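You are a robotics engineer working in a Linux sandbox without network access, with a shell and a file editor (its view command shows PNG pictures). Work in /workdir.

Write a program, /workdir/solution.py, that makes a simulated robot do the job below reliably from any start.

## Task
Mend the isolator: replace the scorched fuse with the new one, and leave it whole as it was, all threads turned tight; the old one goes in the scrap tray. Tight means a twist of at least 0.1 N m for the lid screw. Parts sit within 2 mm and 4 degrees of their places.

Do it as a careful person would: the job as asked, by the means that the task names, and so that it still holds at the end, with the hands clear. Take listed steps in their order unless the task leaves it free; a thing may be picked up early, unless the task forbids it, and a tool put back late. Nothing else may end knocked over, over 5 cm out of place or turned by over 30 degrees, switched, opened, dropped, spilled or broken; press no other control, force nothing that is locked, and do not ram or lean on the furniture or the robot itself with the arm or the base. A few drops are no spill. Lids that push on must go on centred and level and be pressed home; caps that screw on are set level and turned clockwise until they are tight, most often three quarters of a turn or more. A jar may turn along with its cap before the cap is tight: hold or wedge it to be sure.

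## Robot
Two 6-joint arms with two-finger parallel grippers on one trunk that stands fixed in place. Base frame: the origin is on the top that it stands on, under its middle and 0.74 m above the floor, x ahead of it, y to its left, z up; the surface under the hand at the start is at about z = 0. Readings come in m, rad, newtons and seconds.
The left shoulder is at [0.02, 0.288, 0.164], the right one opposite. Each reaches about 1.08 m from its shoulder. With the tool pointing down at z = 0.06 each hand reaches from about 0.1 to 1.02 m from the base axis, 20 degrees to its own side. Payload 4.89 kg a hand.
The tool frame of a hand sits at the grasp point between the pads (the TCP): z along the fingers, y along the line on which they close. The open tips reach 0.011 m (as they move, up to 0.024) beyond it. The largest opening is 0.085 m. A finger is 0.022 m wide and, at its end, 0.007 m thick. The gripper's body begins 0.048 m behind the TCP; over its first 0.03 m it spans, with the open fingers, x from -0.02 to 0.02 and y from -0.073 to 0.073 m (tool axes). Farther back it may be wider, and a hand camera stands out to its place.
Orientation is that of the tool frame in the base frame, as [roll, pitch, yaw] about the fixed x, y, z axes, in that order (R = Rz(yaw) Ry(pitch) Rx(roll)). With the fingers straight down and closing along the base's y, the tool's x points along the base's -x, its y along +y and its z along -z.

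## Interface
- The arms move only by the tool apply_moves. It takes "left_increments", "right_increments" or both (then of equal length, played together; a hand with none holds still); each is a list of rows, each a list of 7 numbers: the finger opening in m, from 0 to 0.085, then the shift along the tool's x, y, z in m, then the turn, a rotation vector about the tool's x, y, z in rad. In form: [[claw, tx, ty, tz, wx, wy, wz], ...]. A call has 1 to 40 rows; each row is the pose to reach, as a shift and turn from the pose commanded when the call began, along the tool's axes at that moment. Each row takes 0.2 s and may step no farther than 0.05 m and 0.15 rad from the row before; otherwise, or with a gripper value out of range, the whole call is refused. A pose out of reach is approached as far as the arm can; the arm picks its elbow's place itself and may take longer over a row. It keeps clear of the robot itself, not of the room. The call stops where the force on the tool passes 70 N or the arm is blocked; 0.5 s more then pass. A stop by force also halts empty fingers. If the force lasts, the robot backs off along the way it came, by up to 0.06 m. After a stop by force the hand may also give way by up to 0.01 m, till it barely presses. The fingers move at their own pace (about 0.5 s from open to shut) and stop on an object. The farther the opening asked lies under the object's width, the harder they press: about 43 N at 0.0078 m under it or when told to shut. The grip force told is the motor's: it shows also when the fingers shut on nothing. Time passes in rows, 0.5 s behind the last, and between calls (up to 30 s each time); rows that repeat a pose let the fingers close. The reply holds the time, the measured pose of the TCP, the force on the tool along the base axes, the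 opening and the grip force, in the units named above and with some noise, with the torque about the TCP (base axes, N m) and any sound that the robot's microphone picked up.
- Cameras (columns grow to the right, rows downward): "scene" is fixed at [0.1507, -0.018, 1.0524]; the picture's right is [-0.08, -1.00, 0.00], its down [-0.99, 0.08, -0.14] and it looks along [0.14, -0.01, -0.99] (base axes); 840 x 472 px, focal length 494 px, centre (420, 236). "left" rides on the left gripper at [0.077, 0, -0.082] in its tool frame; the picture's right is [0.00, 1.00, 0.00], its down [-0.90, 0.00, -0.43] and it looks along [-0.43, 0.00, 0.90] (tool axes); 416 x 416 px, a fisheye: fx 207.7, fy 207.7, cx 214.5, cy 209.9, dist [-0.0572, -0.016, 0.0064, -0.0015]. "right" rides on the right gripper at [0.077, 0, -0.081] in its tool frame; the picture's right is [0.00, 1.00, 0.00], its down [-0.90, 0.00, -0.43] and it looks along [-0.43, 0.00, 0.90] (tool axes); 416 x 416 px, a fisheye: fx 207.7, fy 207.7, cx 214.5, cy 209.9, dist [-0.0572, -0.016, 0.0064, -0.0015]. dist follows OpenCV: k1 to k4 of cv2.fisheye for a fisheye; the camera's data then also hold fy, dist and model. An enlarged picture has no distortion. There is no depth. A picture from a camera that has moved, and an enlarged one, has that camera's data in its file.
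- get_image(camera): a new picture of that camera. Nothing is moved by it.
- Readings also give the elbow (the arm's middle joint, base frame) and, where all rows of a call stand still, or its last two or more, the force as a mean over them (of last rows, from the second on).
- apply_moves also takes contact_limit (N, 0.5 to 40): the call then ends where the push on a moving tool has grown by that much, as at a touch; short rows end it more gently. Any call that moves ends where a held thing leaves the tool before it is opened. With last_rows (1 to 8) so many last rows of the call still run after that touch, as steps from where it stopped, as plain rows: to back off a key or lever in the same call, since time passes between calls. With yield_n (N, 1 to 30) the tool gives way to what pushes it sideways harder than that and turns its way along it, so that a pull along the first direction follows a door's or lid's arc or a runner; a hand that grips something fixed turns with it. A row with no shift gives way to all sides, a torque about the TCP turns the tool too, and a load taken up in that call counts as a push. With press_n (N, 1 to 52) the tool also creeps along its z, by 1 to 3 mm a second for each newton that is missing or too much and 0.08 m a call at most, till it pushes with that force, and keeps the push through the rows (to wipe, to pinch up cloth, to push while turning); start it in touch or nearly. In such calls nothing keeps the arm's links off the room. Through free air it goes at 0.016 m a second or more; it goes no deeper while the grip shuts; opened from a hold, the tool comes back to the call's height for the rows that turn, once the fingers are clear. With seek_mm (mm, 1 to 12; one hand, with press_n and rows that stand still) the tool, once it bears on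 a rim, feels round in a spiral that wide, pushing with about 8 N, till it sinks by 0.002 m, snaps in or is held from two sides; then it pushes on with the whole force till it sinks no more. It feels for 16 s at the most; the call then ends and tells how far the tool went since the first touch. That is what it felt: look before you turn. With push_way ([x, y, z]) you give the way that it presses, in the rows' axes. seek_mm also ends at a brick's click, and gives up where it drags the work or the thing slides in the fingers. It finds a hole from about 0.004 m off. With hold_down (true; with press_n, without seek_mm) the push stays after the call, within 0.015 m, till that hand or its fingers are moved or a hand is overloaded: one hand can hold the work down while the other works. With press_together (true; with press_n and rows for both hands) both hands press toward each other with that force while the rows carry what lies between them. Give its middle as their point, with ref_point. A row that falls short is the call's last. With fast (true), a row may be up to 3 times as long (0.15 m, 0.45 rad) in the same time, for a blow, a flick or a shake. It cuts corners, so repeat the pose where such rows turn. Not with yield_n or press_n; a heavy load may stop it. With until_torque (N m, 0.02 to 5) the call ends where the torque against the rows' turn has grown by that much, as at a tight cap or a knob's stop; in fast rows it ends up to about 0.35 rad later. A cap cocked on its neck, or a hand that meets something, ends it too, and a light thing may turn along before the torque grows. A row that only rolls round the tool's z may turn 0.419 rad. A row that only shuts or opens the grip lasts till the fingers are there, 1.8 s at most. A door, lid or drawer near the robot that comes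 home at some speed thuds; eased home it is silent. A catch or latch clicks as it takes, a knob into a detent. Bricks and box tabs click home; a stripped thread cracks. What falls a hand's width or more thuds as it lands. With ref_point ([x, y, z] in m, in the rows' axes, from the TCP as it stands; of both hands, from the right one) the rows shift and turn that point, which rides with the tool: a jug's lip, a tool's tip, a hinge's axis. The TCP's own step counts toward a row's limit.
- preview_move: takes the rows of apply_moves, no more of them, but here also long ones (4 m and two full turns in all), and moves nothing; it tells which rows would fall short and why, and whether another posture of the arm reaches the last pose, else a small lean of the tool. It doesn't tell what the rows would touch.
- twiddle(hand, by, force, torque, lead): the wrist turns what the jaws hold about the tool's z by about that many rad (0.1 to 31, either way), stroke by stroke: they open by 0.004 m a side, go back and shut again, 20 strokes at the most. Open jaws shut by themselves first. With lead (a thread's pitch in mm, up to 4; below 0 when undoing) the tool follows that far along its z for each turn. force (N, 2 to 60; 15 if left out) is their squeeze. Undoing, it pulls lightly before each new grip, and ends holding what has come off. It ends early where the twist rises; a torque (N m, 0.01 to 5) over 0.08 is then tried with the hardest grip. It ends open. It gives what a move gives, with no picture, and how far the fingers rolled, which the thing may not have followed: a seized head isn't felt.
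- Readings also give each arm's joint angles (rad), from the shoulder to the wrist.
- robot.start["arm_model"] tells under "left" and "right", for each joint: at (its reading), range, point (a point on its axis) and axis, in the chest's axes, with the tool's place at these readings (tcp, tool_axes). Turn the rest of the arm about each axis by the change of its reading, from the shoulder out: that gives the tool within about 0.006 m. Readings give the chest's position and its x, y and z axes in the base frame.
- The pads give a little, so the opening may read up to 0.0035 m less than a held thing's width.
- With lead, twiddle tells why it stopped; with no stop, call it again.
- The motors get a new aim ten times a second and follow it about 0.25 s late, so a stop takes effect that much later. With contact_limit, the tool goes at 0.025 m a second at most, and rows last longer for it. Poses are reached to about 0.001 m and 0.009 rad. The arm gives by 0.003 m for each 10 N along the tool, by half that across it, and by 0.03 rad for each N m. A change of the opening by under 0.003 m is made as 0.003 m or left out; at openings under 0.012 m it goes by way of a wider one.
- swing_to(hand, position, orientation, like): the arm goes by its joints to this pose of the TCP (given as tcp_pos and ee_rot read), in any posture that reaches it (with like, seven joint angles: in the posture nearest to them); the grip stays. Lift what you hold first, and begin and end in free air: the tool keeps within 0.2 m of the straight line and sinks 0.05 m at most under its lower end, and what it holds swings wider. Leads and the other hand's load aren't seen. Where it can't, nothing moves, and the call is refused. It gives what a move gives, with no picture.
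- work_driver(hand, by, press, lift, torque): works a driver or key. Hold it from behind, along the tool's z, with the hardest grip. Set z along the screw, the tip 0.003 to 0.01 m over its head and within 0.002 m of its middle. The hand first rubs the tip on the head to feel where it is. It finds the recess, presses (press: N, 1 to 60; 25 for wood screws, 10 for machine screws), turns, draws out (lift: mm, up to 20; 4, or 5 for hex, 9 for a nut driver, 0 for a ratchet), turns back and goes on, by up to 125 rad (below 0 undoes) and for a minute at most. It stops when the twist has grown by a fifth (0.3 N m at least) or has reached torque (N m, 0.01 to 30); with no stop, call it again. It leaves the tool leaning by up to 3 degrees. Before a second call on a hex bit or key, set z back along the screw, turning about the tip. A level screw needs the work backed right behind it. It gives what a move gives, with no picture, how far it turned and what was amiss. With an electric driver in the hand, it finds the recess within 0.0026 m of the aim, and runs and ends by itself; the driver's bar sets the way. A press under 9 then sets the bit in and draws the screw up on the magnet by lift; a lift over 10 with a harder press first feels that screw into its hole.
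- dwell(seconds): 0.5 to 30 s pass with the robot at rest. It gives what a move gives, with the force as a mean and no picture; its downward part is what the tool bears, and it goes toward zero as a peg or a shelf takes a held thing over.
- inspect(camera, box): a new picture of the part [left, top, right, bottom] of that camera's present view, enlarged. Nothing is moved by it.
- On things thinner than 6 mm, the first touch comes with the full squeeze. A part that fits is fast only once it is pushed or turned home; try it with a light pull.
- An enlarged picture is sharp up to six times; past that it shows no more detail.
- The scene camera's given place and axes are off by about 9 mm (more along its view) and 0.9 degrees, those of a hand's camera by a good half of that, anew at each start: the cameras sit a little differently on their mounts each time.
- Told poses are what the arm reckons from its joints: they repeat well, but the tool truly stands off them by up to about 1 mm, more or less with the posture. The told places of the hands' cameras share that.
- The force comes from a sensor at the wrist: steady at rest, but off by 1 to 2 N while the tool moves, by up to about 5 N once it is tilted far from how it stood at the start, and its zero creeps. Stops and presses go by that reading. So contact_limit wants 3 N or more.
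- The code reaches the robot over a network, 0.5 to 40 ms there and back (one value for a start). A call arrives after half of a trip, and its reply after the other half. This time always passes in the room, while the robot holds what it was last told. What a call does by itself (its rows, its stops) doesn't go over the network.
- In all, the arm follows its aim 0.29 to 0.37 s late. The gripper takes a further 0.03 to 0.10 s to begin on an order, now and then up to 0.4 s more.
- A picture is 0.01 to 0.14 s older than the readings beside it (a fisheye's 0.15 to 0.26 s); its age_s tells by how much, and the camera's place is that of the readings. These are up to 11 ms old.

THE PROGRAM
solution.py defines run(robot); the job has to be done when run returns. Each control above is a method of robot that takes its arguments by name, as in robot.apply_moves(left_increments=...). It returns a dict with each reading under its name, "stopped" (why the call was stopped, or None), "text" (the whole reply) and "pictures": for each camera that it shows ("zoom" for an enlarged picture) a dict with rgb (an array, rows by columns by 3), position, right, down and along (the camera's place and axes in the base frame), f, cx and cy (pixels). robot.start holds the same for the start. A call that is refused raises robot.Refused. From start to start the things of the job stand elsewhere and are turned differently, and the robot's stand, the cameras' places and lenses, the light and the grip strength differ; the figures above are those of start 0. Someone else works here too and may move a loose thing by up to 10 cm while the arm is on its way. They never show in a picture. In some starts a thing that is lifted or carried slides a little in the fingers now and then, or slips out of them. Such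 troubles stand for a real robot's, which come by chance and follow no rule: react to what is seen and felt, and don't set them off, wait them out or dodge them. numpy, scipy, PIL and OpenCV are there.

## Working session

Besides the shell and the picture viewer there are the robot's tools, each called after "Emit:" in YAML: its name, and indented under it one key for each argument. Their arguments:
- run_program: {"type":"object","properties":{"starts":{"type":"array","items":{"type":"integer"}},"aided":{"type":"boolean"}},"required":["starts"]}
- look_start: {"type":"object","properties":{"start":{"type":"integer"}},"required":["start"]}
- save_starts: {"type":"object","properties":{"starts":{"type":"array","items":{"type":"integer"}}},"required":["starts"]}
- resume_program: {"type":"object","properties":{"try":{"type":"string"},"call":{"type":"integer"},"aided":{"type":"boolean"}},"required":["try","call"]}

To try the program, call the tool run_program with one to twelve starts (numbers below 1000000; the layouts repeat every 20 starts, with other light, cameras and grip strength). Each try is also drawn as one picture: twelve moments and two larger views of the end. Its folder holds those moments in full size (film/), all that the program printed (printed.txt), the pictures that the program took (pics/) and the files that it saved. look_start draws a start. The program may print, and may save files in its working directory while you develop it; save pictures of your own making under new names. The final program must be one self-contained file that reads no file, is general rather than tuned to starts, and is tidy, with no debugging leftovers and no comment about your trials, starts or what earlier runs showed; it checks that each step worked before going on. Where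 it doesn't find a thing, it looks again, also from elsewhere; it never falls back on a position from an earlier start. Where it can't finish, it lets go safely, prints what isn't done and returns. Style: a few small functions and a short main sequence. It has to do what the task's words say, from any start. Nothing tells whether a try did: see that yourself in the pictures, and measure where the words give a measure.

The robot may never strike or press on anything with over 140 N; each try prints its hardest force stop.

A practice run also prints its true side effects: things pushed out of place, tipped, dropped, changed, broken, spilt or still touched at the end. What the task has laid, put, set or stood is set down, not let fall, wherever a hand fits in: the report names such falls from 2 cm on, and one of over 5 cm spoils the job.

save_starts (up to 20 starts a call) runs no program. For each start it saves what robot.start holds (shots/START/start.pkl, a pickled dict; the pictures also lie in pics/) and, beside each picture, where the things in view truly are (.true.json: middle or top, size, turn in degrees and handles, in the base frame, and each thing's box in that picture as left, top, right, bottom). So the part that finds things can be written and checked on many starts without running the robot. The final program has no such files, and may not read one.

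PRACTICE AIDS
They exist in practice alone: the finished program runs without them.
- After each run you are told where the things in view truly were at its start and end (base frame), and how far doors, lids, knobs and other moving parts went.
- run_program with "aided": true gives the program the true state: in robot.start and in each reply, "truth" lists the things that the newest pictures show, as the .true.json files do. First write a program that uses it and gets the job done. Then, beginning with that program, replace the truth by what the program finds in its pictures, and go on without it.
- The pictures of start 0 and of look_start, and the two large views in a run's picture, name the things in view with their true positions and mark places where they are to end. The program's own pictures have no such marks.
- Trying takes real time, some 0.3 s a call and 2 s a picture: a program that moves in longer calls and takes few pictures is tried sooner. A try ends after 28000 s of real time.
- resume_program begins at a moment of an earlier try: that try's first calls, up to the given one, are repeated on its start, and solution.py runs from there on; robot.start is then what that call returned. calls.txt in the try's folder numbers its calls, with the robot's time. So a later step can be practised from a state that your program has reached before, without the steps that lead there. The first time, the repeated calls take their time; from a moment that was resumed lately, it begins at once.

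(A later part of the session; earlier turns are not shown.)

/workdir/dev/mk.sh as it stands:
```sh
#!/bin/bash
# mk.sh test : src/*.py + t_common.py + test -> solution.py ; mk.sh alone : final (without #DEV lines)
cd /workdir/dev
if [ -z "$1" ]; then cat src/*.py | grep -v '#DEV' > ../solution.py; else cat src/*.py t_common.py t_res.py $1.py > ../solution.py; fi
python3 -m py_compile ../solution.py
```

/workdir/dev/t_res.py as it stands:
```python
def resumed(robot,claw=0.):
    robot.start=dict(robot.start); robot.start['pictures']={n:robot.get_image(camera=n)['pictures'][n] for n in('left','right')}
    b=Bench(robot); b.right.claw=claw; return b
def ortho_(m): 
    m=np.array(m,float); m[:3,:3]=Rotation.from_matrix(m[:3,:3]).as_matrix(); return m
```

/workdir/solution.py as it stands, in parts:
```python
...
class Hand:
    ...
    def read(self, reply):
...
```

```bash
cd /workdir/dev && cp -r src src_057 && sed -n 170,230p /workdir/runs/057_start515/out.txt | cut -c1-200; echo; cat src/f_handle.py
```

```text
   sight guard [ 0.2731 -0.3811] [0.01 0.72 0.97]
grasp        [339 t545] r p[ 0.131  -0.1302  0.0265] F[-0.3  0.1 -0.5] M[-0.01 -0.07  0.03] gap 0.0441
   bias guard [0.2807 0.0745 0.67  ] 0.89
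   gauge guard [0.92 0.83 0.81 0.81 0.78 0.58] [ 0. -0.  0.]
   settled [ 0.9525  0.0016 15.8982]
   [350 t563] stopped in row 11 (right hand): CONTACT
   touched [-0.0637 -0.4485  0.0996] [ 0.  -0.7 -0.1]
   pressed [0.2606 0.1266 0.0976] [-0.1  0.2  7.1]
== put the lid back 353 568
   sight isolator [-0.1975 -0.0465] [-0.01  0.88  0.89]
   sight lid [ 0.7513 -0.793 ] [0.37 0.76 0.8 ]
grasp        [363 t583] r p[0.487  0.2586 0.0349] F[-0.4 -0.6  2.1] M[-0.22 -0.08  0.03] gap 0.012
   bias lid [-0.1494 -0.1848  0.2627] 0.93
lifted       [366 t587] r p[0.4877 0.2586 0.0881] F[ 0.4  0.3 -1.9] M[-0.03  0.06  0.02] gap 0.012
      T [('isolator', [0.354, -0.093, 0.026], -108.0, 0, None), ('isolator lid', [0.491, 0.249, 0.066], -73.0, 0, None), ('lid screw', [0.464, 0.333, 0.056], -175.0, 0, None), ('lid screw', [0.516, 0.
   gauge lid [0.97 0.87 0.85 0.85 0.82 0.62] [ 0. -0. -0.]
   settled [ 0.583   0.0056 17.797 ]
   dip 0 [-0.343   0.4869  9.0772]
   head 0.995 0.964
      T [('isolator lid', [0.361, -0.095, 0.068], -108.0, 0, None), ('lid screw', [0.387, -0.011, 0.058], 146.0, 0, None), ('lid screw', [0.333, -0.179, 0.058], 52.0, 0, None)]
   head 0.99 0.063
      T [('isolator lid', [0.361, -0.095, 0.068], -108.0, 0, None), ('lid screw', [0.387, -0.011, 0.058], 146.0, 0, None), ('lid screw', [0.333, -0.179, 0.058], 52.0, 0, None)]
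!! OFFSET
   [384 t606] stopped in row 4 (right hand): CONTACT
   touched [-2.4571 -1.0552  5.0444] [-3.4 -0.7 -0.1]
   pressed [-0.9826 -0.5725  2.5322] [-2.5 -2.1  5.7]
!! HIT 386 put the lid back
   [386 t610] stopped in row 6 (right hand): the force on the tool passed its limit at 79 N (the readings are from after the stop)
   pressed [-1.2931  1.4387  3.8893] [-2.9  0.3  2. ]
   pressed [-1.2834  0.7465  3.566 ] [-6.3 -0.4  6.6]
   pressed [-0.9354  0.8001  3.655 ] [-12.1   2.5   7.1]
   [391 t626] stopped in row 6 (right hand): CONTACT
   weight 1.2
lifted       [393 t630] r p[ 0.3638 -0.0849  0.138 ] F[-0.6 -0.8 -2.3] M[ 0.11 -0.08  0.02] gap 0.012
      T [('isolator', [0.356, -0.093, 0.026], -108.0, 0, None), ('isolator lid', [0.361, -0.095, 0.116], -108.0, 3, None), ('lid screw', [0.387, -0.01, 0.11], 106.0, 3, None), ('lid screw', [0.332, -0
   gauge lid [0.38 0.86 0.83 0.82 0.79 0.6 ] [-1.2  0.2  2.5]
   settled [-0.8166 -0.781  18.1855]
   dip 0 [0.2866 0.3568 9.4372]
   head 0.985 0.959
      T [('isolator lid', [0.361, -0.095, 0.068], -108.0, 0, None), ('lid screw', [0.389, -0.011, 0.063], 105.0, 8, None), ('lid screw', [0.334, -0.178, 0.058], 72.0, 0, None)]
   head 0.24 0.734
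      T [('isolator lid', [0.361, -0.095, 0.068], -108.0, 0, None), ('lid screw', [0.389, -0.011, 0.063], 105.0, 8, None), ('lid screw', [0.334, -0.178, 0.058], 72.0, 0, None)]
   dip 1 [0.5064 0.2734 9.4821]
   head 0.995 0.976
      T [('isolator lid', [0.361, -0.095, 0.068], -108.0, 0, None), ('lid screw', [0.39, -0.011, 0.058], 105.0, 0, None), ('lid screw', [0.334, -0.178, 0.058], 72.0, 0, None)]
   head 0.998 0.401
      T [('isolator lid', [0.361, -0.095, 0.068], -108.0, 0, None), ('lid screw', [0.39, -0.011, 0.058], 105.0, 0, None), ('lid screw', [0.334, -0.178, 0.058], 72.0, 0, None)]
!! OFFSET
   [419 t654] stopped in row 6 (right hand): CONTACT
   touched [ 0.9718 -0.4663  3.8374] [ 0.4  0.1 -1. ]
   pressed [ 1.0288 -0.8178  0.2161] [ 1.4 -2.7  5.2]
== tighten the lid screws 422 659
   sight screwdriver [-0.866   1.1687] [-0.24  0.78  0.97]
grasp        [429 t675] r p[ 0.424  -0.4535  0.1998] F[-0.1 -0.5  0.1] M[ 0.05  0.07 -0.02] gap 0.042
   bias screwdriver [-0.1373 -0.0087  2.6253] 0.93
   gauge screwdriver [ 0.92  0.82  0.8  -0.02  0.06  0.59] [ 0.  0. -0.]
   [441 t701] heard: click
bar          [441 t701] l p[ 0.3231 -0.0953  0.2352] F[ 1.8 -0.8  3.7] M[ 0.45  0.06 -0.38] gap 0.0852
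   sight lid [1.0683 0.7362] [-0.53  0.39  0.72]
   gauge screwdriver [ 0.94  0.84  0.82 -0.03 -0.01  0.46] [-0.  0.  0.]
   [450 t716] stopped in row 8 (right hand): CONTACT



# ---------------------------------------------------------------- finding things

def note(bench, part, pose):
    """Record where a part rests; what is fitted in it goes along."""
    if part is LID and LID in bench.fitted:
        part, pose = BOX, pose @ inv(LID.home)
    if part is DOCK:
        part, bench.where[DRIVER] = BLOCK, pose @ DRIVER.home
    bench.where[part] = pose
    if part is BOX:
        bench.where.update({inner: pose @ inner.home for inner in bench.fitted})


def landmark(bench, part):
    """What to look at to locate a part, and where that was seen last."""
    if part is BOX or part in bench.fitted:
        part = LID if LID in bench.fitted else BOX
    return part, bench.where.get(part)


def unmasked(hand, picture):
    """The picture without what the hand holds."""
    for _, points in hand.load.patches if hand.load else ():
        picture.cover(carry(hand.held, 1.1 * points - 0.1 * points.mean(axis=0)))
    return picture


def sight(bench, part):
    """Measure a resting part from where the right hand is; False if it is not about where it was."""
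    hand, (mark, guess) = bench.right, landmark(bench, part)
    picture = unmasked(hand, hand.zoom(carry(guess, mark.bounds(0.012))))
    if mark is NEW_FUSE and (inv(guess) @ picture.told)[0, 3] > 0:
        guess = guess @ at(yaw=np.pi)
    LOG[-1].update(kind='sight', part=mark.name, guess=guess, load=hand.load and hand.load.name, held=hand.held) #DEV
    pose = locate(picture, mark, guess, 0.012, tilt=0.02 if mark is DRIVER else 1e-5)
    print('   sight', mark.name, (pose - guess)[:2, 3] * 1e3, np.round([np.degrees(wrap(heading(pose) - heading(guess))), search(picture, mark, pose[None])[0], agreement(picture, mark.patches, pose)], 2)) #DEV
    if search(picture, mark, pose[None])[0] < 0.2 or agreement(picture, mark.patches, pose) < 0.35:
        return False
    note(bench, mark, pose)
    return True


def spot(bench, part, pictures):
    """Search whole pictures for a part; False if none shows it."""
    mark, last = landmark(bench, part)
    if mark in (DRIVER, BLOCK) and bench.right.load is not DRIVER:
        mark = DOCK
    height = LID.home[2, 3] if mark in bench.fitted else 0
    pictures = [unmasked(bench.right, picture) for picture in pictures]
    pose, score = detect(pictures, LID_AFAR if mark is LID else mark, height)
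    print('   spot', mark.name, None if pose is None else (pose[:3, 3], np.degrees(heading(pose))), score) #DEV
    if score < 0.55:
        return False
    note(bench, mark, mark.turned_like(pose, at(yaw=-np.pi / 2) if last is None else last))
    return True


def seek(bench, part, pictures=None):
    """Look for a part in the pictures or round the hand, then over the whole mat from other places."""
    if not spot(bench, part, pictures or [bench.right.wide()]):
        if not any(spot(bench, part, bench.survey(shift)) for shift in (-0.1, 0.07, 0)):
            raise Failed(f'the {part.name} is not to be seen')


def visit(bench, part, view):
    """Bring the right hand to the pose that view() gives for the part's place, and measure the part from there."""
    for _ in range(5):
        place = bench.where[part]
        bench.travel(bench.right, view(place))
        if not sight(bench, part):
            seek(bench, part)
        elif apart(place, bench.where[part]) < 0.008:
            return bench.where[part]
    if part.grips and part not in bench.fitted:
        bench.fallen = part
    raise Failed(f'the {part.name} is not to be made out')


def views_round(bench, part, span):
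    """Pictures from three sides of the place where a part was last."""
    hand, (x, y), pictures = bench.right, bench.where[part][:2, 3], []
    hand.claw, z = 0.085, 0.14 + 0.75 * span
    for roll in (1.7, 0, -1.7):
        yaw = np.arctan2(y + 0.42, x - 0.06) + roll - 0.3
        poses = [down(x, y, z + extra, yaw + turn)
                 for extra in (0, 0.05, 0.1, 0.18) for turn in (0, 0.4, -0.4, 0.8, -0.8)]
        bench.travel(hand, bench.choose(hand, [(3 * pose[2, 3], [pose], pose) for pose in poses]))
        pictures.append(hand.zoom(post(norm(part.half) + span, (0.02, 0.05), x, y)))
        LOG[-1].update(kind='fallen', part=part.name, last=bench.where[part], span=span) #DEV
    return pictures


def find_fallen(bench, part):
    """Look for a part that has left the fingers: close by, then farther round, then all over the mat."""
    near = True
    for _ in range(5):
        last, span = bench.where[part], 0.04 if near else 0.12
        pose, score = locate_fallen(views_round(bench, part, span), part, last, span)
        print('   fallen', part.name, span, round(score, 2), pose[:3, 3], np.degrees([heading(pose), np.arccos(pose[2, 2])])); tshow(part.name.split()[-1]) #DEV
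        if score > 0.4:
            bench.where[part] = part.turned_like(pose, last)
            if near and apart(pose, last) < 0.035:
                return bench.where[part]
        elif not near:
            seek(bench, part)
        near = score > 0.4 or not near
    raise Failed(f'the fallen {part.name} is not to be made out')


def measure_camera(bench):
    """Find how the right camera sits on its mount, from four sides of the lid."""
    hand = bench.right
    sides = (2.4, 0.19, 0, 0.02), (0.8, 0.3, 0.12, 0), (-0.8, 0.3, -0.12, 0), (-2.4, 0.19, 0, 0.02)
    for _ in range(3):
        pictures = bench.survey()
        for part in (LID, DRIVER):
            seek(bench, part, pictures)
        lid, views = bench.where[LID], []
        for roll, z, side, ahead in sides:
            yaw = arm_shape(1, down(*lid[:2, 3], z)).swing + roll
            poses = [at(*lid[:2, 3], z + extra, yaw) @ down(ahead, side * sign, 0)
                     for extra in (0, 0.06, 0.12) for sign in (1, -1)]
            bench.travel(hand, bench.choose(hand, [(3 * pose[2, 3], [pose], pose) for pose in poses]))
            views.append(hand.zoom(carry(lid, LID.ring)))
        mount, lid, error = calibrate(views, LID, lid)
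        print('   cal', np.degrees(rotvec(mount)), mount[:3, 3] * 1e3, error) #DEV
        if error < 0.6:
            hand.mount = mount
            return note(bench, LID, lid)
    raise Failed('the camera could not be measured in')


def get_ready(bench):
    for hand in (bench.left, bench.right):
        hand.slide(raised(hand.pose, HIGH - hand.pose[2, 3]))
    bench.travel(bench.left, REST['left'])
    measure_camera(bench)
    pictures = bench.survey()
    for part in (DRIVER, TRAY, NEW_FUSE):
        seek(bench, part, pictures)


# ---------------------------------------------------------------- taking and placing

NUDGES = (0, 0), (0, 0), (0.0012, 0), (-0.0012, 0), (0, 0.0012), (0, -0.0012)


def strain(pose):
    """How far from an easy posture a pose of the right hand is."""
    shape = arm_shape(1, pose)
    return 0.1 * abs(shape.roll if shape else np.pi) + 2 * (1 + pose[2, 2])


def plain(part, grip):
    """Whether a grip is the one that the part is best worked with."""
    axis = 1 if part is DRIVER else 0
    return abs(grip[:3, axis] @ part.grips[0][:3, axis]) > 0.97 and grip[2, 2] < 0


def from_above(tool):
    return tool[2, 2] < -0.42 and abs(tool[2, 1]) < 0.6


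def best_attitude(part, grip):
    """The most upright attitude in which a part that is held so can be set down."""
    attitudes = [attitude @ at(yaw=turn) for attitude in part.attitudes for turn in (0, np.pi)]
    return max(attitudes, key=lambda attitude: from_above(attitude @ grip) * (2 + attitude[2, 2]))


def best_grip(bench, part, place, tried=()):
    """The grip that leaves the arm room here and in the isolator, and is least like those tried in vain."""
    options = []
    for grip in part.grips:
        tool = place @ grip
        poses = [tool @ at(z=-0.11), tool, raised(tool, 0.08)]
        if part in (LID, GUARD, PLUG) and plain(part, grip) and part is not bench.fallen:
            poses.append(bench.where[BOX] @ part.home @ grip)
        cost = strain(tool) + 0.7 * (not plain(part, grip)) + 3 * (1 - best_attitude(part, grip)[2, 2])
        cost += sum(0.4 * abs(tool[:3, 1] @ other[:3, 1]) + 0.1 * np.trace(tool[:3, :3].T @ other[:3, :3])
                    for other in tried if apart(place, other) < 0.03)
        if from_above(tool) and (plain(part, grip) or part not in bench.fitted):
            options.append((cost + 0.3 * tool[1, 0] * (part is OLD_FUSE), poses, grip))
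    return bench.choose(bench.right, options, [part])


def best_place(bench, places, ignore=()):
    """Of places for the load, the one that suits the arm best."""
    tool = inv(bench.right.hold)
    return bench.choose(bench.right, [(strain(place @ tool), [place @ tool], place) for place in places], ignore)


def pinch(bench, part, grip):
    """Go in along the fingers and close them on a part; False if they meet something or do not find it."""
    hand, goal = bench.right, bench.where[part] @ grip
    hand.claw = part.opening(grip)
    hand.settle(goal @ at(z=-0.035 - 0.025 * (part is DRIVER)))
    hand.tare = hand.weight
    if hand.touch(goal, 6, 0.003):
        hand.slide(hand.pose @ at(z=-0.0015))
    x, _, z = (inv(hand.pose) @ goal)[:3, 3]
    if z < 0.006:
        hand.jaws(0)
        st(hand, 'grasp') #DEV
        if abs(hand.gap - part.width(grip)) < 0.003:
            hand.load, hand.hold = part, at(x, 0, z) @ inv(grip)
            return True
        hand.jaws(part.opening(grip))
    print('!! pinch', part.name, round(z, 4), hand.gap) #DEV
    hand.slide(hand.pose @ at(z=-0.06))
    return False


def grasp(bench, part):
    """Find a part and close the right hand on it."""
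    hand, tried = bench.right, []
    for _ in range(6):
        hand.claw = part.opening(part.grips[0])
        place = visit(bench, part, lambda place: place @ best_grip(bench, part, place, tried) @ at(z=-0.11))
        grip = min(part.grips, key=lambda grip: norm(rotvec(inv(hand.pose) @ place @ grip)))
        if pinch(bench, part, grip):
            return hand.note_look()
        tried.append(place @ grip)
    raise Failed(f'the {part.name} could not be gripped')


def release(bench):
    """Let go of the load where it rests, and rise."""
    hand = bench.right
    part, hand.load = hand.load, None
    hand.jaws(part.opening(inv(hand.hold)))
    hand.slide(hand.pose @ at(z=-0.07), step=0.02)


def hold_down(bench):
    """Press the isolator on the bench with the left hand's fingertips: on the lid's handle, else on a screw's boss."""
    hand, box = bench.left, bench.where[BOX]
    bosses = [box @ at(yaw=end) @ at(-SCREW_X, 0, 0.052) for end in (0, np.pi)]
    options = []
    for place in [box @ at(-0.035, 0, 0.072)] if LID in bench.fitted else bosses:
        for yaw in np.arange(-3, 4) * 0.4:
            pose = place @ down(0, 0, 0, yaw, -0.6) @ at(-0.011, 0, -0.024)
            options.append((0.3 * abs(yaw), [pose, raised(pose, 0.017) @ at(z=-0.1)], pose))
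    goal = bench.choose(hand, options, [BOX, *bench.fitted])
    hand.jaws(0)
    bench.travel(hand, raised(goal, 0.017) @ at(z=-0.1))
    hand.slide(raised(goal, 0.017))
    touched = hand.touch(raised(goal, 0.005), 5) or hand.touch(raised(goal, -0.008), 5, 0.0009)
    st(hand, 'hold touch'); print('   ', (hand.pose - goal)[:3, 3] * 1e3) #DEV
    if not touched or hand.pose[2, 3] > goal[2, 3] + 0.005:
        raise Failed('the isolator could not be held down')
    hand.press(45, hold_down=True)


def withdraw_left(bench):
    hand = bench.left
    hand.slide(raised(hand.pose, 0.03), step=0.01)
    hand.slide(hand.pose @ at(z=-0.1))
    bench.travel(hand, REST['left'])


def push_home(hand, place):
    """Press the load ever harder until it snaps in, or rub it round until it sinks in; False if it is not home."""
    part = hand.load
    hand.press(8)
    for force, radius in ((20, 0.001), (32, 0.0015), (44, 0.002), (52, 0.0025)):
        height = hand.held[2, 3] - place[2, 3]
        print('   pressed', (hand.held - place)[:3, 3] * 1e3, hand.force) #DEV
        if height > part.lead - 0.003 or ('snap' in hand.heard if part.snaps else height < 0.0012):
            break
        if part.snaps:
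            hand.press(force)
        else:
            middle = raised(place, height) @ inv(hand.hold)
            hand.press(8, [at(*point) @ middle for point in post(radius, [0])[::3].repeat(2, axis=0)] + [middle] * 3)
    return -0.006 < hand.held[2, 3] - place[2, 3] < 0.002 and ('snap' in hand.heard or not part.snaps)


def pull_free(bench, clear):
    """Pull firmly at a load that resists: the lid must come without the isolator, which is held down for the rest."""
    hand, part = bench.right, bench.right.load
    held_down = part is not LID and apart(hand.held, bench.where[BOX] @ part.home) < 0.02
    if held_down:
        hold_down(bench)
    free = hand.slide(clear, step=0.002, rest=3)
    print('   weight', round(hand.weight - hand.tare, 1)) #DEV
    if held_down:
        withdraw_left(bench)
    return free and (part is not LID or hand.weight < hand.tare + 4)


def lift(bench):
    """Raise the load; one that stays is let go."""
    hand, part = bench.right, bench.right.load
    start, clear = hand.pose, raised(hand.pose, 0.018)
    if hand.touch(clear, 7) and not pull_free(bench, clear):
        hand.touch(start, 20)
        if norm((hand.held - bench.where[BOX] @ part.home)[:3, 3]) < 0.005:
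            bench.fitted.add(part)
            bench.fallen = None
        release(bench)
        raise Failed(f'the {part.name} does not come out')
    bench.fitted.discard(part)
    bench.fallen = None
    hand.slide(raised(clear, 0.065 if part is DRIVER else 0.035), step=0.02)


def take(bench, part):
    grasp(bench, part)
    lift(bench)


def lower(bench, place, lead=0.01, ready=lambda: True):
    """Bring the load over a place and, if it is ready, down until it touches; gives how far above the place it is."""
    hand = bench.right
    bench.travel(hand, raised(place, lead + 0.05) @ inv(hand.hold))
    hand.gauge()
    if not hand.touch(raised(place, lead + 0.008) @ inv(hand.hold), 5, 0.003):
        hand.settle(raised(place, lead + 0.004) @ inv(hand.hold), hand.hold[:3, 3])
        print('   settled', (hand.held - place)[:3, 3] * 1e3) #DEV
        if ready():
            hand.touch(raised(place, -0.008) @ inv(hand.hold), 4)
    print('   touched', (hand.held - place)[:3, 3] * 1e3, hand.force) #DEV
    return hand.held[2, 3] - place[2, 3]


def bare_ground(bench):
    """For each point of the mat, how far it is from anything but the load."""
    free = bench.free
    for part, place in bench.where.items():
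        if part is not bench.right.load:
            ground = GRID.reshape(-1, 3) + UP * carry(place, part.middle)[2]
            free = np.minimum(free, box_distance(ground, place @ at(*part.middle), part.half).reshape(free.shape))
    return np.float32(free)


def free_place(bench):
    """A bare place on the mat for the load: near the isolator, reached by a low way, and fit to take it from again."""
    hand, part, grip = bench.right, bench.right.load, inv(bench.right.hold)
    attitude, free, options = best_attitude(part, grip), bare_ground(bench), []
    footprint = np.array([(x, y, 0) for x in np.linspace(-1, 1, 13) for y in np.linspace(-1, 1, 7)]) * part.half
    onward = [other for other in part.grips if from_above(other) and from_above(attitude @ other)]
    grips = [grip] if plain(part, grip) else [grip, *onward[:1]]
    for turn in (0, 0.6, -0.6, 1.6, -1.6, 3.1):
        turned = at(yaw=heading(hand.pose) - heading(attitude @ grip) + turn) @ attitude
        poses = spread(GRID[36:136:4, 12:228:4].reshape(-1, 3) + turned[:3, 3], [turned])
        room = on_map(free, placed(poses, footprint + part.middle)).min(axis=1)
        from_box = norm(poses[:, :2, 3] - bench.where[BOX][:2, 3], axis=1)
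        cost = 2 * from_box - 15 * np.minimum(room, 0.045) + 0.1 * abs(turn)
        options += [(cost[k], [poses[k] @ grip @ at(z=-back) for grip in grips for back in (0, 0.11)], poses[k])
                    for k in np.argsort(cost)[:240:3] if room[k] > 0.02]
    places = bench.ranked(hand, options)[:40]
    for place in places:
        way = bench.best_way(hand, hand.pose, raised(place, 0.06) @ grip)
        if way.room > 0.005 and max(row[2, 3] for row in way.rows) < 0.18:
            return place
    return places[0]


def park(bench):
    """Set the load down on the mat."""
    hand = bench.right
    for _ in range(3):
        place = free_place(bench)
        if lower(bench, place) < 0.01:
            bench.where[hand.load] = place
            return release(bench)
        hand.slide(raised(hand.pose, 0.04))
        bench.free[norm(GRID - place[:3, 3], axis=2) < 0.06] = 0
    raise Failed(f'the {hand.load.name} could not be set down')


def screw_heads(hand):
    """For each screw in the held lid: a close picture, and the pose of its head when it hangs there."""
    heads = [hand.held @ at(end * SCREW_X, 0, 0.0115) for end in (1, -1)]
    return [(hand.zoom(carry(head, post(0.012, (-0.004, 0.008)))), head) for head in heads]


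def still_hangs(before, after, likeness):
    """Whether a screw's head looks as it did, and not raised."""
    (old, old_head), (new, head) = before, after
    same, risen = (cv2.matchTemplate(new.flattened(raised(head, rise), half), old.flattened(old_head, 0.007),
                                     cv2.TM_CCOEFF_NORMED).max() for rise, half in ((0, 0.008), (0.004, 0.01)))
    print('   head', round(same, 3), round(risen, 3)); tshow('lid') #DEV
    return same > max(risen, likeness)


def enter_screws(hand, place):
    """Dip the lid until both screws sink into their bosses; one that misses is pushed up and leans to its hole."""
    for attempt, nudge in enumerate(NUDGES[:2] + NUDGES + NUDGES[:2]):
        over, dipped = (at(*nudge, height) @ place @ inv(hand.hold) for height in (0.018, 0.0098))
        hand.settle(over, hand.hold[:3, 3])
        before = screw_heads(hand)
        hand.touch(dipped, 5)
        print('   dip', attempt, (hand.held - place)[:3, 3] * 1e3) #DEV
        if all(still_hangs(*views, 0.96 - 0.003 * attempt) for views in zip(before, screw_heads(hand))):
            return True
        hand.touch(over, 7)
    return False


def seat(bench):
    """Press the load home in the isolator; if it does not go home, lift it out again."""
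    hand, part = bench.right, bench.right.load
    place = bench.where[BOX] @ part.home
    if part is NEW_FUSE:
        place = best_place(bench, [place, place @ at(yaw=np.pi)], [BOX])
    hand.heard = ''
    height = lower(bench, place, part.lead, lambda: part is not LID or enter_screws(hand, place))
    if -0.005 < height < part.lead + (-0.006 if part is LID else 0.002) and push_home(hand, place):
        bench.fitted.add(part)
        note(bench, BOX, bench.where[BOX])
        return True
    bench.where[part], bench.fallen = hand.held, part
    hand.slide(raised(hand.pose, 0.001))
    lift(bench)
    return False
```

```bash
cd /workdir/dev && cat src/h_job.py src/g_driver.py; sed -n 375,395p /workdir/runs/057_start515/calls.txt | cut -c1-250
```

```text
# ---------------------------------------------------------------- mishaps

def scrapped(bench):
    x, y, z = carry(inv(bench.where[TRAY]) @ bench.where[OLD_FUSE], OLD_FUSE.middle)
    return abs(x) < 0.055 and abs(y) < 0.04 and z < 0.022


def free_hands(bench):
    """Put away what is still held, note what has fallen, and bring the left hand clear."""
    hand = bench.right
    hand.dwell(1)
    if hand.slipped:
        bench.fallen, bench.where[hand.load] = hand.load, hand.held
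        bench.fitted.discard(hand.load)
    if hand.load and hand.load in (bench.fallen, *bench.fitted):
        release(bench)
    if apart(bench.left.pose, REST['left']) > 0.02:
        withdraw_left(bench)
    if hand.load is DRIVER:
        stow_driver(bench)
    elif hand.load:
        park(bench)


def retrieve(bench, part):
    """Pick up a part that has fallen and set it down on the mat, again and again until it is upright."""
    if part is DRIVER:
        return seek(bench, DRIVER)
    tried = []
    for _ in range(6):
        bench.fallen = part
        place = find_fallen(bench, part)
        grip = best_grip(bench, part, place, tried)
        bench.travel(bench.right, place @ grip @ at(z=-0.11))
        if pinch(bench, part, grip):
            lift(bench)
            park(bench)
            if bench.where[part][2, 2] > 0.99:
                return
        else:
            tried.append(place @ grip)
    if part is not OLD_FUSE or not scrapped(bench):
        raise Failed(f'the fallen {part.name} could not be picked up')


def recover(bench):
    free_hands(bench)
    if bench.fallen:
        retrieve(bench, bench.fallen)
        bench.fallen = None


def stand_clear(bench):
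    """Bring the right hand to rest; a load that could not be put away is set down where it is."""
    hand = bench.right
    if hand.load:
        hand.touch(raised(hand.pose, -hand.held[2, 3] - 0.01), 5, 0.003)
        release(bench)
    bench.travel(hand, REST['right'])


def succeeds(bench, action, *arguments):
    try:
        action(bench, *arguments)
    except Exception as mishap:
        print(f'Mishap: {mishap}')
        print('!! mishap', SPY.n, round(SPY.t), mishap); traceback.print_exc(file=sys.stdout) #DEV
        return False
    return True


def perform(bench, *step):
    """Do a step; after a mishap, put things in order and try again. False if it can't be done."""
    return succeeds(bench, *step) or any(succeeds(bench, recover) and succeeds(bench, *step) for _ in range(4))


# ---------------------------------------------------------------- the job

def remove(bench, part):
    if part in bench.fitted:
        take(bench, part)
        park(bench)


def open_lid(bench):
    if LID in bench.fitted:
        work_screws(bench, inward=False)
        remove(bench, LID)


def scrap_old_fuse(bench):
    def inside(tray):
        return best_place(bench, [tray @ at(0, 0, 0.004, yaw) for yaw in np.arange(4) * np.pi / 2], [TRAY])
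    if not scrapped(bench):
        take(bench, OLD_FUSE)
        place = inside(visit(bench, TRAY, lambda tray: raised(inside(tray), 0.13) @ inv(bench.right.hold)))
        if lower(bench, place) > 0.012:
            raise Failed('the scorched fuse does not reach the bottom of the tray')
        bench.where[OLD_FUSE] = place
        release(bench)


def install(bench, part):
    """Put a part in its place in the isolator; one that had to be taken at a slant is laid down and taken again."""
    for _ in range(4):
        if part not in bench.fitted:
            visit(bench, BOX, lambda box: raised(box @ best_grip(bench, LID, box), 0.14))
            take(bench, part)
            if plain(part, inv(bench.right.hold)) and (seat(bench) or seat(bench)):
                release(bench)
            else:
                park(bench)
    if part not in bench.fitted:
        raise Failed(f'the {part.name} does not go home')


STEPS = (('find the things', get_ready),
         ('pull the plug', remove, PLUG),
         ('undo the screws and take the lid off', open_lid),
         ('take the guard off', remove, GUARD),
         ('put the scorched fuse in the scrap tray', scrap_old_fuse),
         ('press the new fuse in', install, NEW_FUSE),
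         ('put the guard back', install, GUARD),
         ('put the lid back', install, LID),
         ('tighten the lid screws', work_screws, True),
         ('press the plug home', install, PLUG))


def run(robot):
    bench = Bench(robot)
    for index, (name, *step) in enumerate(STEPS):
        print('==', name, SPY.n, round(SPY.t)); tag(name) #DEV
        if not perform(bench, *step):
            print('Not done:', '; '.join(name for name, *_ in STEPS[index:]))
            break
    else:
        print('The isolator is mended.')
    succeeds(bench, free_hands)
    succeeds(bench, stand_clear)


# ---------------------------------------------------------------- the screwdriver

def set_way(bench, inward):
    """Push the driver's bar over with a left finger: its green end in to drive in, its red end to drive out."""
    right, left = bench.right, bench.left
    places = {facing: at(0.3, -0.1, 0.135, facing * np.pi / 2) for facing in (1, -1)}
    facing, shown = min(places.items(), key=lambda item: carry(item[1] @ inv(right.hold), WRIST)[:2].sum())
    bench.travel(right, shown @ inv(right.hold))
    right.gauge()
    right.slide(shown @ inv(right.hold))
    astride = down(0.3, -0.1, 0.232, -np.pi / 2, -1.0) @ at(z=-0.005)
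    left.claw = 0.085
    bench.travel(left, astride @ at(z=-0.15))
    left.slide(astride @ at(z=-0.06))
    if not left.touch(astride, 5, 0.004):
        left.touch(at(x=facing * (0.023 if inward else -0.023)) @ astride, 9)
        st(left, 'bar') #DEV
        left.slide(astride)
    left.slide(astride @ at(z=-0.15))
    bench.travel(left, REST['left'])


def find_tip(bench, part, point):
    """Feel and see where the bit's tip is, at a point on top of a part, and measure the part from the same place."""
    hand = bench.right

    def upright(pose):
        if part is BLOCK:
            return pose @ at(*point)
        return best_place(bench, [at(*carry(pose, point), yaw) for yaw in np.arange(12) * np.pi / 6])
    place = upright(visit(bench, part, lambda pose: raised(upright(pose), 0.03) @ inv(hand.hold)))
    hand.gauge()
    hand.slide(raised(place, 0.01) @ inv(hand.hold))
    if not hand.touch(raised(place, -0.01) @ inv(hand.hold), 3.5):
        raise Failed(f'the bit does not meet the {part.name}')
    print('   tip touch', (hand.held - place)[:3, 3] * 1e3) #DEV
    hand.hold = hand.hold @ at(z=place[2, 3] - hand.held[2, 3])
    hand.slide(raised(hand.pose, 0.006), rest=1)
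    picture = hand.zoom(carry(hand.held, post(0.015, (0, 0.02))))
    picture.cover(carry(hand.held, post(0.006, (0.045, 0.1))))
    LOG[-1].update(kind='tip', guess=hand.held) #DEV
    seen = fit(picture, BIT, lambda n: hand.held @ at(z=0.19) @ spin(*n, 0) @ at(z=-0.19), np.full(2, 0.02), 0.004)
    print('   tip', (seen - hand.held)[:3, 3] * 1e3, round(agreement(picture, BIT, seen), 2)) #DEV
    hand.hold = inv(hand.pose) @ seen
    sight(bench, part)


def run_screw(hand, screw, inward):
    """Press the bit on a screw, which runs the motor; True once the screw is tight, or free."""
    hand.slide(raised(hand.pose, 0.007))
    hand.slide(raised(screw, 0.012) @ inv(hand.hold), rest=1)
    hand.touch(screw @ inv(hand.hold), 3.5)
    heights, idle_twist = [hand.held[2, 3] - screw[2, 3]], hand.twist
    done, hand.heard = False, ''
    print('   touch', (hand.held - screw)[:3, 3] * 1e3) #DEV
    while not done and len(heights) < 16:
        engaged = heights[-1] < 0.0068 if inward else min(heights) < 0.0032
        astray = heights[-1] < -0.003 or apart(hand.held, screw) > 0.005
        if astray or (not engaged and len(heights) >= len(NUDGES)):
            break
        miss = (0, 0) if engaged else (screw - hand.held)[:2, 3] + NUDGES[len(heights)]
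        hand.press(10 + 0.25 * len(heights), [at(*miss) @ hand.pose] * 3)
        heights.append(hand.held[2, 3] - screw[2, 3])
        print('   run', (hand.held - screw)[:3, 3] * 1e3, hand.force, hand.moment) #DEV
        if inward:
            done = heights[-1] < 0.0025 and ('click' in hand.heard or hand.twist > idle_twist + 0.5)
        else:
            steady = len(heights) > 3 and abs(heights[-1] - heights[-3]) < 0.0003
            done = steady and heights[-1] > min(0.0043, min(heights) + 0.002)
    return done


def draw_out(hand, inward):
    """Take the push and then the twist off the bit, so that it doesn't bind in the screw, and lift it clear."""
    hand.slide(raised(hand.pose, 0.004))
    hand.slide(hand.held @ at(yaw=0.05 if inward else -0.05) @ inv(hand.hold))
    hand.slide(raised(hand.pose, LID_TOP + 0.027 - hand.held[2, 3]), step=0.005)


def stow_driver(bench):
    hand = bench.right
    for _ in range(3):
        find_tip(bench, BLOCK, (-0.02, 0, 0.07))
        block = bench.where[BLOCK]
        hand.settle(raised(block, 0.076) @ inv(hand.hold), hand.hold[:3, 3], 0.0005)
        hand.touch(raised(block, 0.007) @ inv(hand.hold), 8, 0.0037)
        print('   stow', (hand.held - block)[:3, 3] * 1e3, hand.force) #DEV
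        if hand.held[2, 3] < 0.011:
            bench.where[DRIVER] = block @ DRIVER.home
            return release(bench)
        hand.slide(raised(block, 0.1) @ inv(hand.hold), step=0.01)
    raise Failed('the screwdriver does not go into its block')


def work_screws(bench, inward):
    """Tighten or undo both lid screws; undone, they stay in the lid's holes."""
    hand = bench.right
    take(bench, DRIVER)
    set_way(bench, inward)
    for end in (1, -1):
        for attempt in range(5):
            find_tip(bench, BOX, (end * 0.075, 0, LID_TOP))
            screw = at(*carry(bench.where[BOX], (end * SCREW_X, 0, LID_TOP)), heading(hand.held))
            done = run_screw(hand, screw, inward)
            draw_out(hand, inward)
            if done:
                break
            if attempt == 1:
                set_way(bench, inward)
        else:
            raise Failed('a lid screw does not turn')
    stow_driver(bench)
375 599.6 s apply_moves
376 600.6 s apply_moves
377 601.7 s apply_moves
378 602.8 s apply_moves
379 602.8 s inspect
380 602.9 s inspect
381 604.7 s apply_moves
382 604.8 s inspect
383 604.8 s inspect
384 606.2 s apply_moves
385 608.3 s apply_moves
386 610.0 s apply_moves
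387 614.5 s apply_moves
388 618.9 s apply_moves
389 623.4 s apply_moves
390 624.3 s apply_moves
391 625.9 s apply_moves
392 628.8 s apply_moves
393 629.9 s apply_moves
394 629.9 s get_image
395 631.4 s apply_moves
```

```bash
cd /workdir/dev && ./mk.sh && wc -l ../solution.py && awk 'length>120' ../solution.py | wc -l && grep -n -E "DEV|SPY|LOG\b|tshow|truth|traceback|\bst\(|open\(" ../solution.py; python3 -m pyflakes ../solution.py 2>&1 | head; python3 - <<'E'
import ast,re
s=open('/workdir/solution.py').read()
t=ast.parse(s)
names=set()
for n in ast.walk(t):
    if isinstance(n,(ast.FunctionDef,ast.ClassDef)): names.add(n.name)
for n in t.body:
    if isinstance(n,ast.Assign):
        for x in ast.walk(n.targets[0]):
            if isinstance(x,ast.Name): names.add(x.id)
    if isinstance(n,(ast.Import,ast.ImportFrom)):
        for a in n.names: names.add(a.asname or a.name)
print([n for n in names if len(re.findall(r'\b'+n+r'\b',s))<2])
E
sed -n 1,200p ../solution.py
```

```text
1452 ../solution.py
0
python3.13: No module named pyflakes
['run']
"""Mend the isolator: swap its scorched fuse for the new one and close it up again."""
from collections import namedtuple
from functools import cached_property

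import cv2
import numpy as np
from numpy.linalg import inv, norm
from scipy.optimize import least_squares
from scipy.spatial import ConvexHull
from scipy.spatial.transform import Rotation

UP = np.array([0., 0., 1.])


class Failed(Exception):
    """A step that could not be done."""


# ---------------------------------------------------------------- poses (4 x 4 matrices)

def at(x=0., y=0., z=0., yaw=0.):
    return spin(0, 0, yaw, (x, y, z))


def spin(wx, wy, wz, shift=(0, 0, 0)):
    pose = np.eye(4)
    pose[:3, :3], pose[:3, 3] = Rotation.from_rotvec([wx, wy, wz]).as_matrix(), shift
    return pose


def down(x, y, z, yaw=0., lean=0.):
    """Fingers down; the camera looks along yaw, and a negative lean lowers it."""
    return at(x, y, z, yaw) @ spin(0, np.pi + lean, 0)


def raised(pose, height):
    return at(z=height) @ pose


def carry(pose, points):
    return np.asarray(points, float) @ pose[:3, :3].T + pose[:3, 3]


def rotvec(pose):
    return Rotation.from_matrix(pose[:3, :3]).as_rotvec()


def heading(pose):
    """Yaw of a level part or of a tool that leans about its closing axis."""
    return np.arctan2(-pose[0, 1], pose[1, 1])


def wrap(angle):
    return (angle + np.pi) % (2 * np.pi) - np.pi


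def apart(a, b):
    return norm(a[:2, 3] - b[:2, 3])


# ---------------------------------------------------------------- the things of the job

def both(half, middle=0.):
    return middle - half, middle + half


def cuboid(x, y, z):
    return np.array([(a, b, c) for a in x for b in y for c in z], float)


def post(radius, z, x=0., y=0.):
    angles = np.arange(24) * np.pi / 12
    return np.array([(x + radius * np.cos(a), y + radius * np.sin(a), c) for a in angles for c in z])


def roller(radius, x):
    return post(radius, x)[:, ::-1] + UP * 0.011


def rounded(half_x, half_y, z, radius):
    ball = np.array([v for v in np.ndindex(3, 3, 3) if v != (1, 1, 1)]) - 1.
    core = cuboid(both(half_x - radius), both(half_y - radius), (z[0] + radius, z[1] - radius))
    points = (core[:, None] + radius * ball / norm(ball, axis=1, keepdims=True)).reshape(-1, 3)
    return points[ConvexHull(points).vertices]


class Part:
    """A thing of the job, with its foot at the origin.

    patches: its shape, as coloured convex bodies, later ones in front
    marks, hues: the colours that it is known by when it stands, and when it has fallen
    topples: other attitudes that it can be in
    grips: poses of the tool; widths: between the fingers, along its x, along its y and from below
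    home: its place in the isolator; lead: how deep it goes in; snaps: whether it needs a firm push
    """

    def __init__(self, name, patches, period=np.pi, marks=None, hues=None, topples=(),
                 grips=(), widths=(), home=None, lead=0., snaps=False):
        self.name, self.patches, self.period = name, patches, period
        self.marks, self.hues = marks or patches, hues or patches
        self.grips, self.widths, self.home, self.lead, self.snaps = grips, widths, home, lead, snaps
        self.corners = np.vstack([points for _, points in patches])
        low, high = self.corners.min(axis=0), self.corners.max(axis=0)
        self.middle, self.half = (low + high) / 2, (high - low) / 2
        self.attitudes = [np.eye(4)] + [self.resting(turn) for turn in topples]
        border = np.array([v for v in np.ndindex(5, 5) if {0, 4} & set(v)]) / 2 - 1
        heights = self.marks[0][1][:, 2]
        self.rise = np.ptp(heights) / 2
        self.ring = np.c_[border * (self.half[:2] + 0.006), np.full(len(border), heights.min() + self.rise)]
        self.spots, random = [], np.random.default_rng(0)
        for colour, points in self.marks:
            a, b = points[random.integers(len(points), size=(2, 24))]
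            inside = a + (b - a) * random.random((24, 1))
            self.spots.append((colour, 0.85 * inside + 0.15 * points.mean(axis=0)))

    def resting(self, turn):
        """The turned part on the mat, with its middle over the origin."""
        return at(*-carry(turn, self.middle)[:2], -carry(turn, self.corners)[:, 2].min()) @ turn

    def turned_like(self, pose, other):
        """Of the poses that look the same as this one, the one that is turned least from the other."""
        twins = [pose @ at(yaw=yaw) for yaw in np.arange(0, 6, self.period)]
        return min(twins, key=lambda twin: norm(rotvec(inv(other) @ twin)))

    def width(self, grip):
        return self.widths[2 if grip[2, 2] > 0.35 else np.abs(grip[:2, 1]).argmax()]

    def opening(self, grip):
        return min(self.width(grip) + (0.028 if self is DRIVER else 0.014), 0.085)

    def bounds(self, margin=0.):
        return cuboid(*(both(half + margin, middle) for half, middle in zip(self.half, self.middle)))


def pinches(x, z, yaw=0., leans=(0,)):
    """Grips from both sides, with the lowest corner of the fingertips at that height."""
    return [down(x, 0, z + 0.011 * abs(np.sin(lean)), yaw + turn, lean) @ at(z=-0.024)
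            for turn in (0, np.pi) for lean in leans]


def fuse(name, patches, body, hues):
    marks = [('other', roller(0.011, (-0.029, -0.005))), ('other', roller(0.011, (0.005, 0.029))), *body]
    leans = 0, 0.3, -0.3, 0.55, -0.55, 0.8
    grips = pinches(0, 0.0025, 0, leans) + pinches(0, -0.002, np.pi / 2, leans)
    return Part(name, patches, marks=marks, hues=hues, grips=grips,
                widths=(0.057, 0.022), home=at(-0.03, 0, 0.0165), lead=0.012, snaps=True)


SLANTS = 0.8, -0.8, 1.05, -1.05, 1.45
LID = Part('lid', [('dark', cuboid(both(0.1), both(0.055), (0.006, 0.01))),
                   ('pale', cuboid(both(0.0427, -0.02), both(0.0112, 0.034), [0.01])),
                   ('yellow', cuboid(both(0.0502, -0.02), both(0.0112, -0.036), [0.01]))], 2 * np.pi,
           grips=pinches(-0.01, 0.011), widths=(0, 0.012), home=at(z=0.046), lead=0.014)
PLUG = Part('plug', [('orange', rounded(0.017, 0.024, (0.0273, 0.0317), 0.001)),
                     ('orange', rounded(0.0111, 0.018, (0, 0.03), 0.0038)),
                     ('orange', rounded(0.008, 0.0197, (0.03, 0.054), 0.003))],
            topples=[spin(np.pi / 2, 0, 0), spin(0, np.pi / 2, 0)],
            grips=pinches(0, 0.034, np.pi / 2, (0, *SLANTS)) + pinches(0, 0.034, 0, SLANTS),
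            widths=(0.016, 0.039), home=at(0.048, 0, 0.03), lead=0.025, snaps=True)
GUARD = Part('guard', [('yellow', cuboid(both(0.0435), both(half, side * middle), z))
                       for side in (1, -1) for half, middle, z in
                       ((0.009, 0.0287, (0, 0.0045)), (0.001, 0.0208, (0, 0.014)), (0.011, 0.0108, (0.0115, 0.014)))],
             marks=[('yellow', cuboid(both(0.0435), both(0.0377), (0, 0.0045)))],
             topples=[spin(0, 1.2, 0), spin(0, np.pi, 0)],
             grips=pinches(0, 0.0023) + pinches(0, 0.003, 0, (0.5, -0.5, 0.8))
             + [at(yaw=end) @ spin(0, np.pi, 0) @ down(0.02, 0, -0.003, 0, 1.05) @ at(z=-0.0145) for end in (0, np.pi)],
             widths=(0.087, 0.044, 0.075), home=at(-0.03, 0, 0.03), lead=0.012)
NEW_FUSE = fuse('new fuse', [('other', roller(0.0108, (0.005, 0.0286))), ('green', roller(0.0106, both(0.005))),
                             ('pale', roller(0.0108, (-0.0286, -0.005)))],
                [('pale', roller(0.0105, (-0.014, -0.005))), ('pale', roller(0.0105, (0.005, 0.014)))],
                [('white', roller(0.0105, (-0.014, -0.005))), ('white', roller(0.0105, (0.005, 0.014))),
                 ('lime', roller(0.0105, both(0.005))), ('other', roller(0.0105, both(0.0286)))])
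OLD_FUSE = fuse('scorched fuse', [('other', roller(0.0108, both(0.0286)))], [('other', roller(0.0105, both(0.006)))],
                [('brown', roller(0.0105, (-0.0286, -0.005))), ('brown', roller(0.0105, (0.005, 0.0286))),
                 ('black', roller(0.0105, both(0.005)))])
BOX = Part('isolator', [('other', cuboid(both(0.122), both(0.0624), (0, 0.006))),
                        ('other', cuboid(both(0.0995), both(0.0546), (0.006, 0.052)))], 2 * np.pi,
           marks=[('other', cuboid(both(0.0995), both(0.0546), (0, 0.052))),
                  ('dark', cuboid(both(0.012, 0.048), both(0.02), [0.035])),
                  ('orange', cuboid(both(0.007, -0.046), both(0.005, -0.067), [0.033])),
                  ('red', cuboid(both(0.006, 0.048), both(0.005, -0.067), [0.033]))])
LID_AFAR = Part('lid, with or without the isolator under it', BOX.patches, 2 * np.pi,
                marks=[('other', cuboid(both(0.1), both(0.055), (-0.046, 0.01))), *LID.patches[:2],
                       ('cream', LID.patches[2][1])])
TRAY = Part('scrap tray', [('red', rounded(0.0655, 0.0505, (0, 0.022), 0.003))])
BLOCK = Part('tool block', [('orange', cuboid(both(0.0525), both(0.035), (0, 0.07)))])
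DRIVER = Part('screwdriver', [('blue', rounded(0.021, 0.021, (0.113, 0.22), 0.006))],
              grips=[down(0, 0, 0.186, quarter * np.pi / 2, -lean) @ at(z=-0.008)
                     for quarter in range(4) for lean in (0.26, 0.45, 0.6, 0.75)],
              widths=(0.042, 0.042), home=at(z=0.006))
DOCK = Part('screwdriver in its block', BLOCK.patches + [('blue', carry(DRIVER.home, DRIVER.patches[0][1]))])
SCREW_X, LID_TOP = 0.088, 0.056
BIT = [('black', post(0.0032, (0.014, 0.06))), ('black', np.vstack([post(0.0025, (0.005, 0.015)), [0, 0, 0]]))]


# ---------------------------------------------------------------- seeing

# For each colour, the mix of red, green and blue that falls where a patch of it ends.
CONTRAST = {'orange': (1, -1, 0), 'red': (1, -1, 0), 'yellow': (0.5, 0.5, -1), 'blue': (-0.5, -0.5, 1),
            'pale': (1, 0, 0), 'dark': (0.5, -1, 0), 'other': (1, -1.5, 0.5), 'black': (-0.2, -0.2, -0.6),
```

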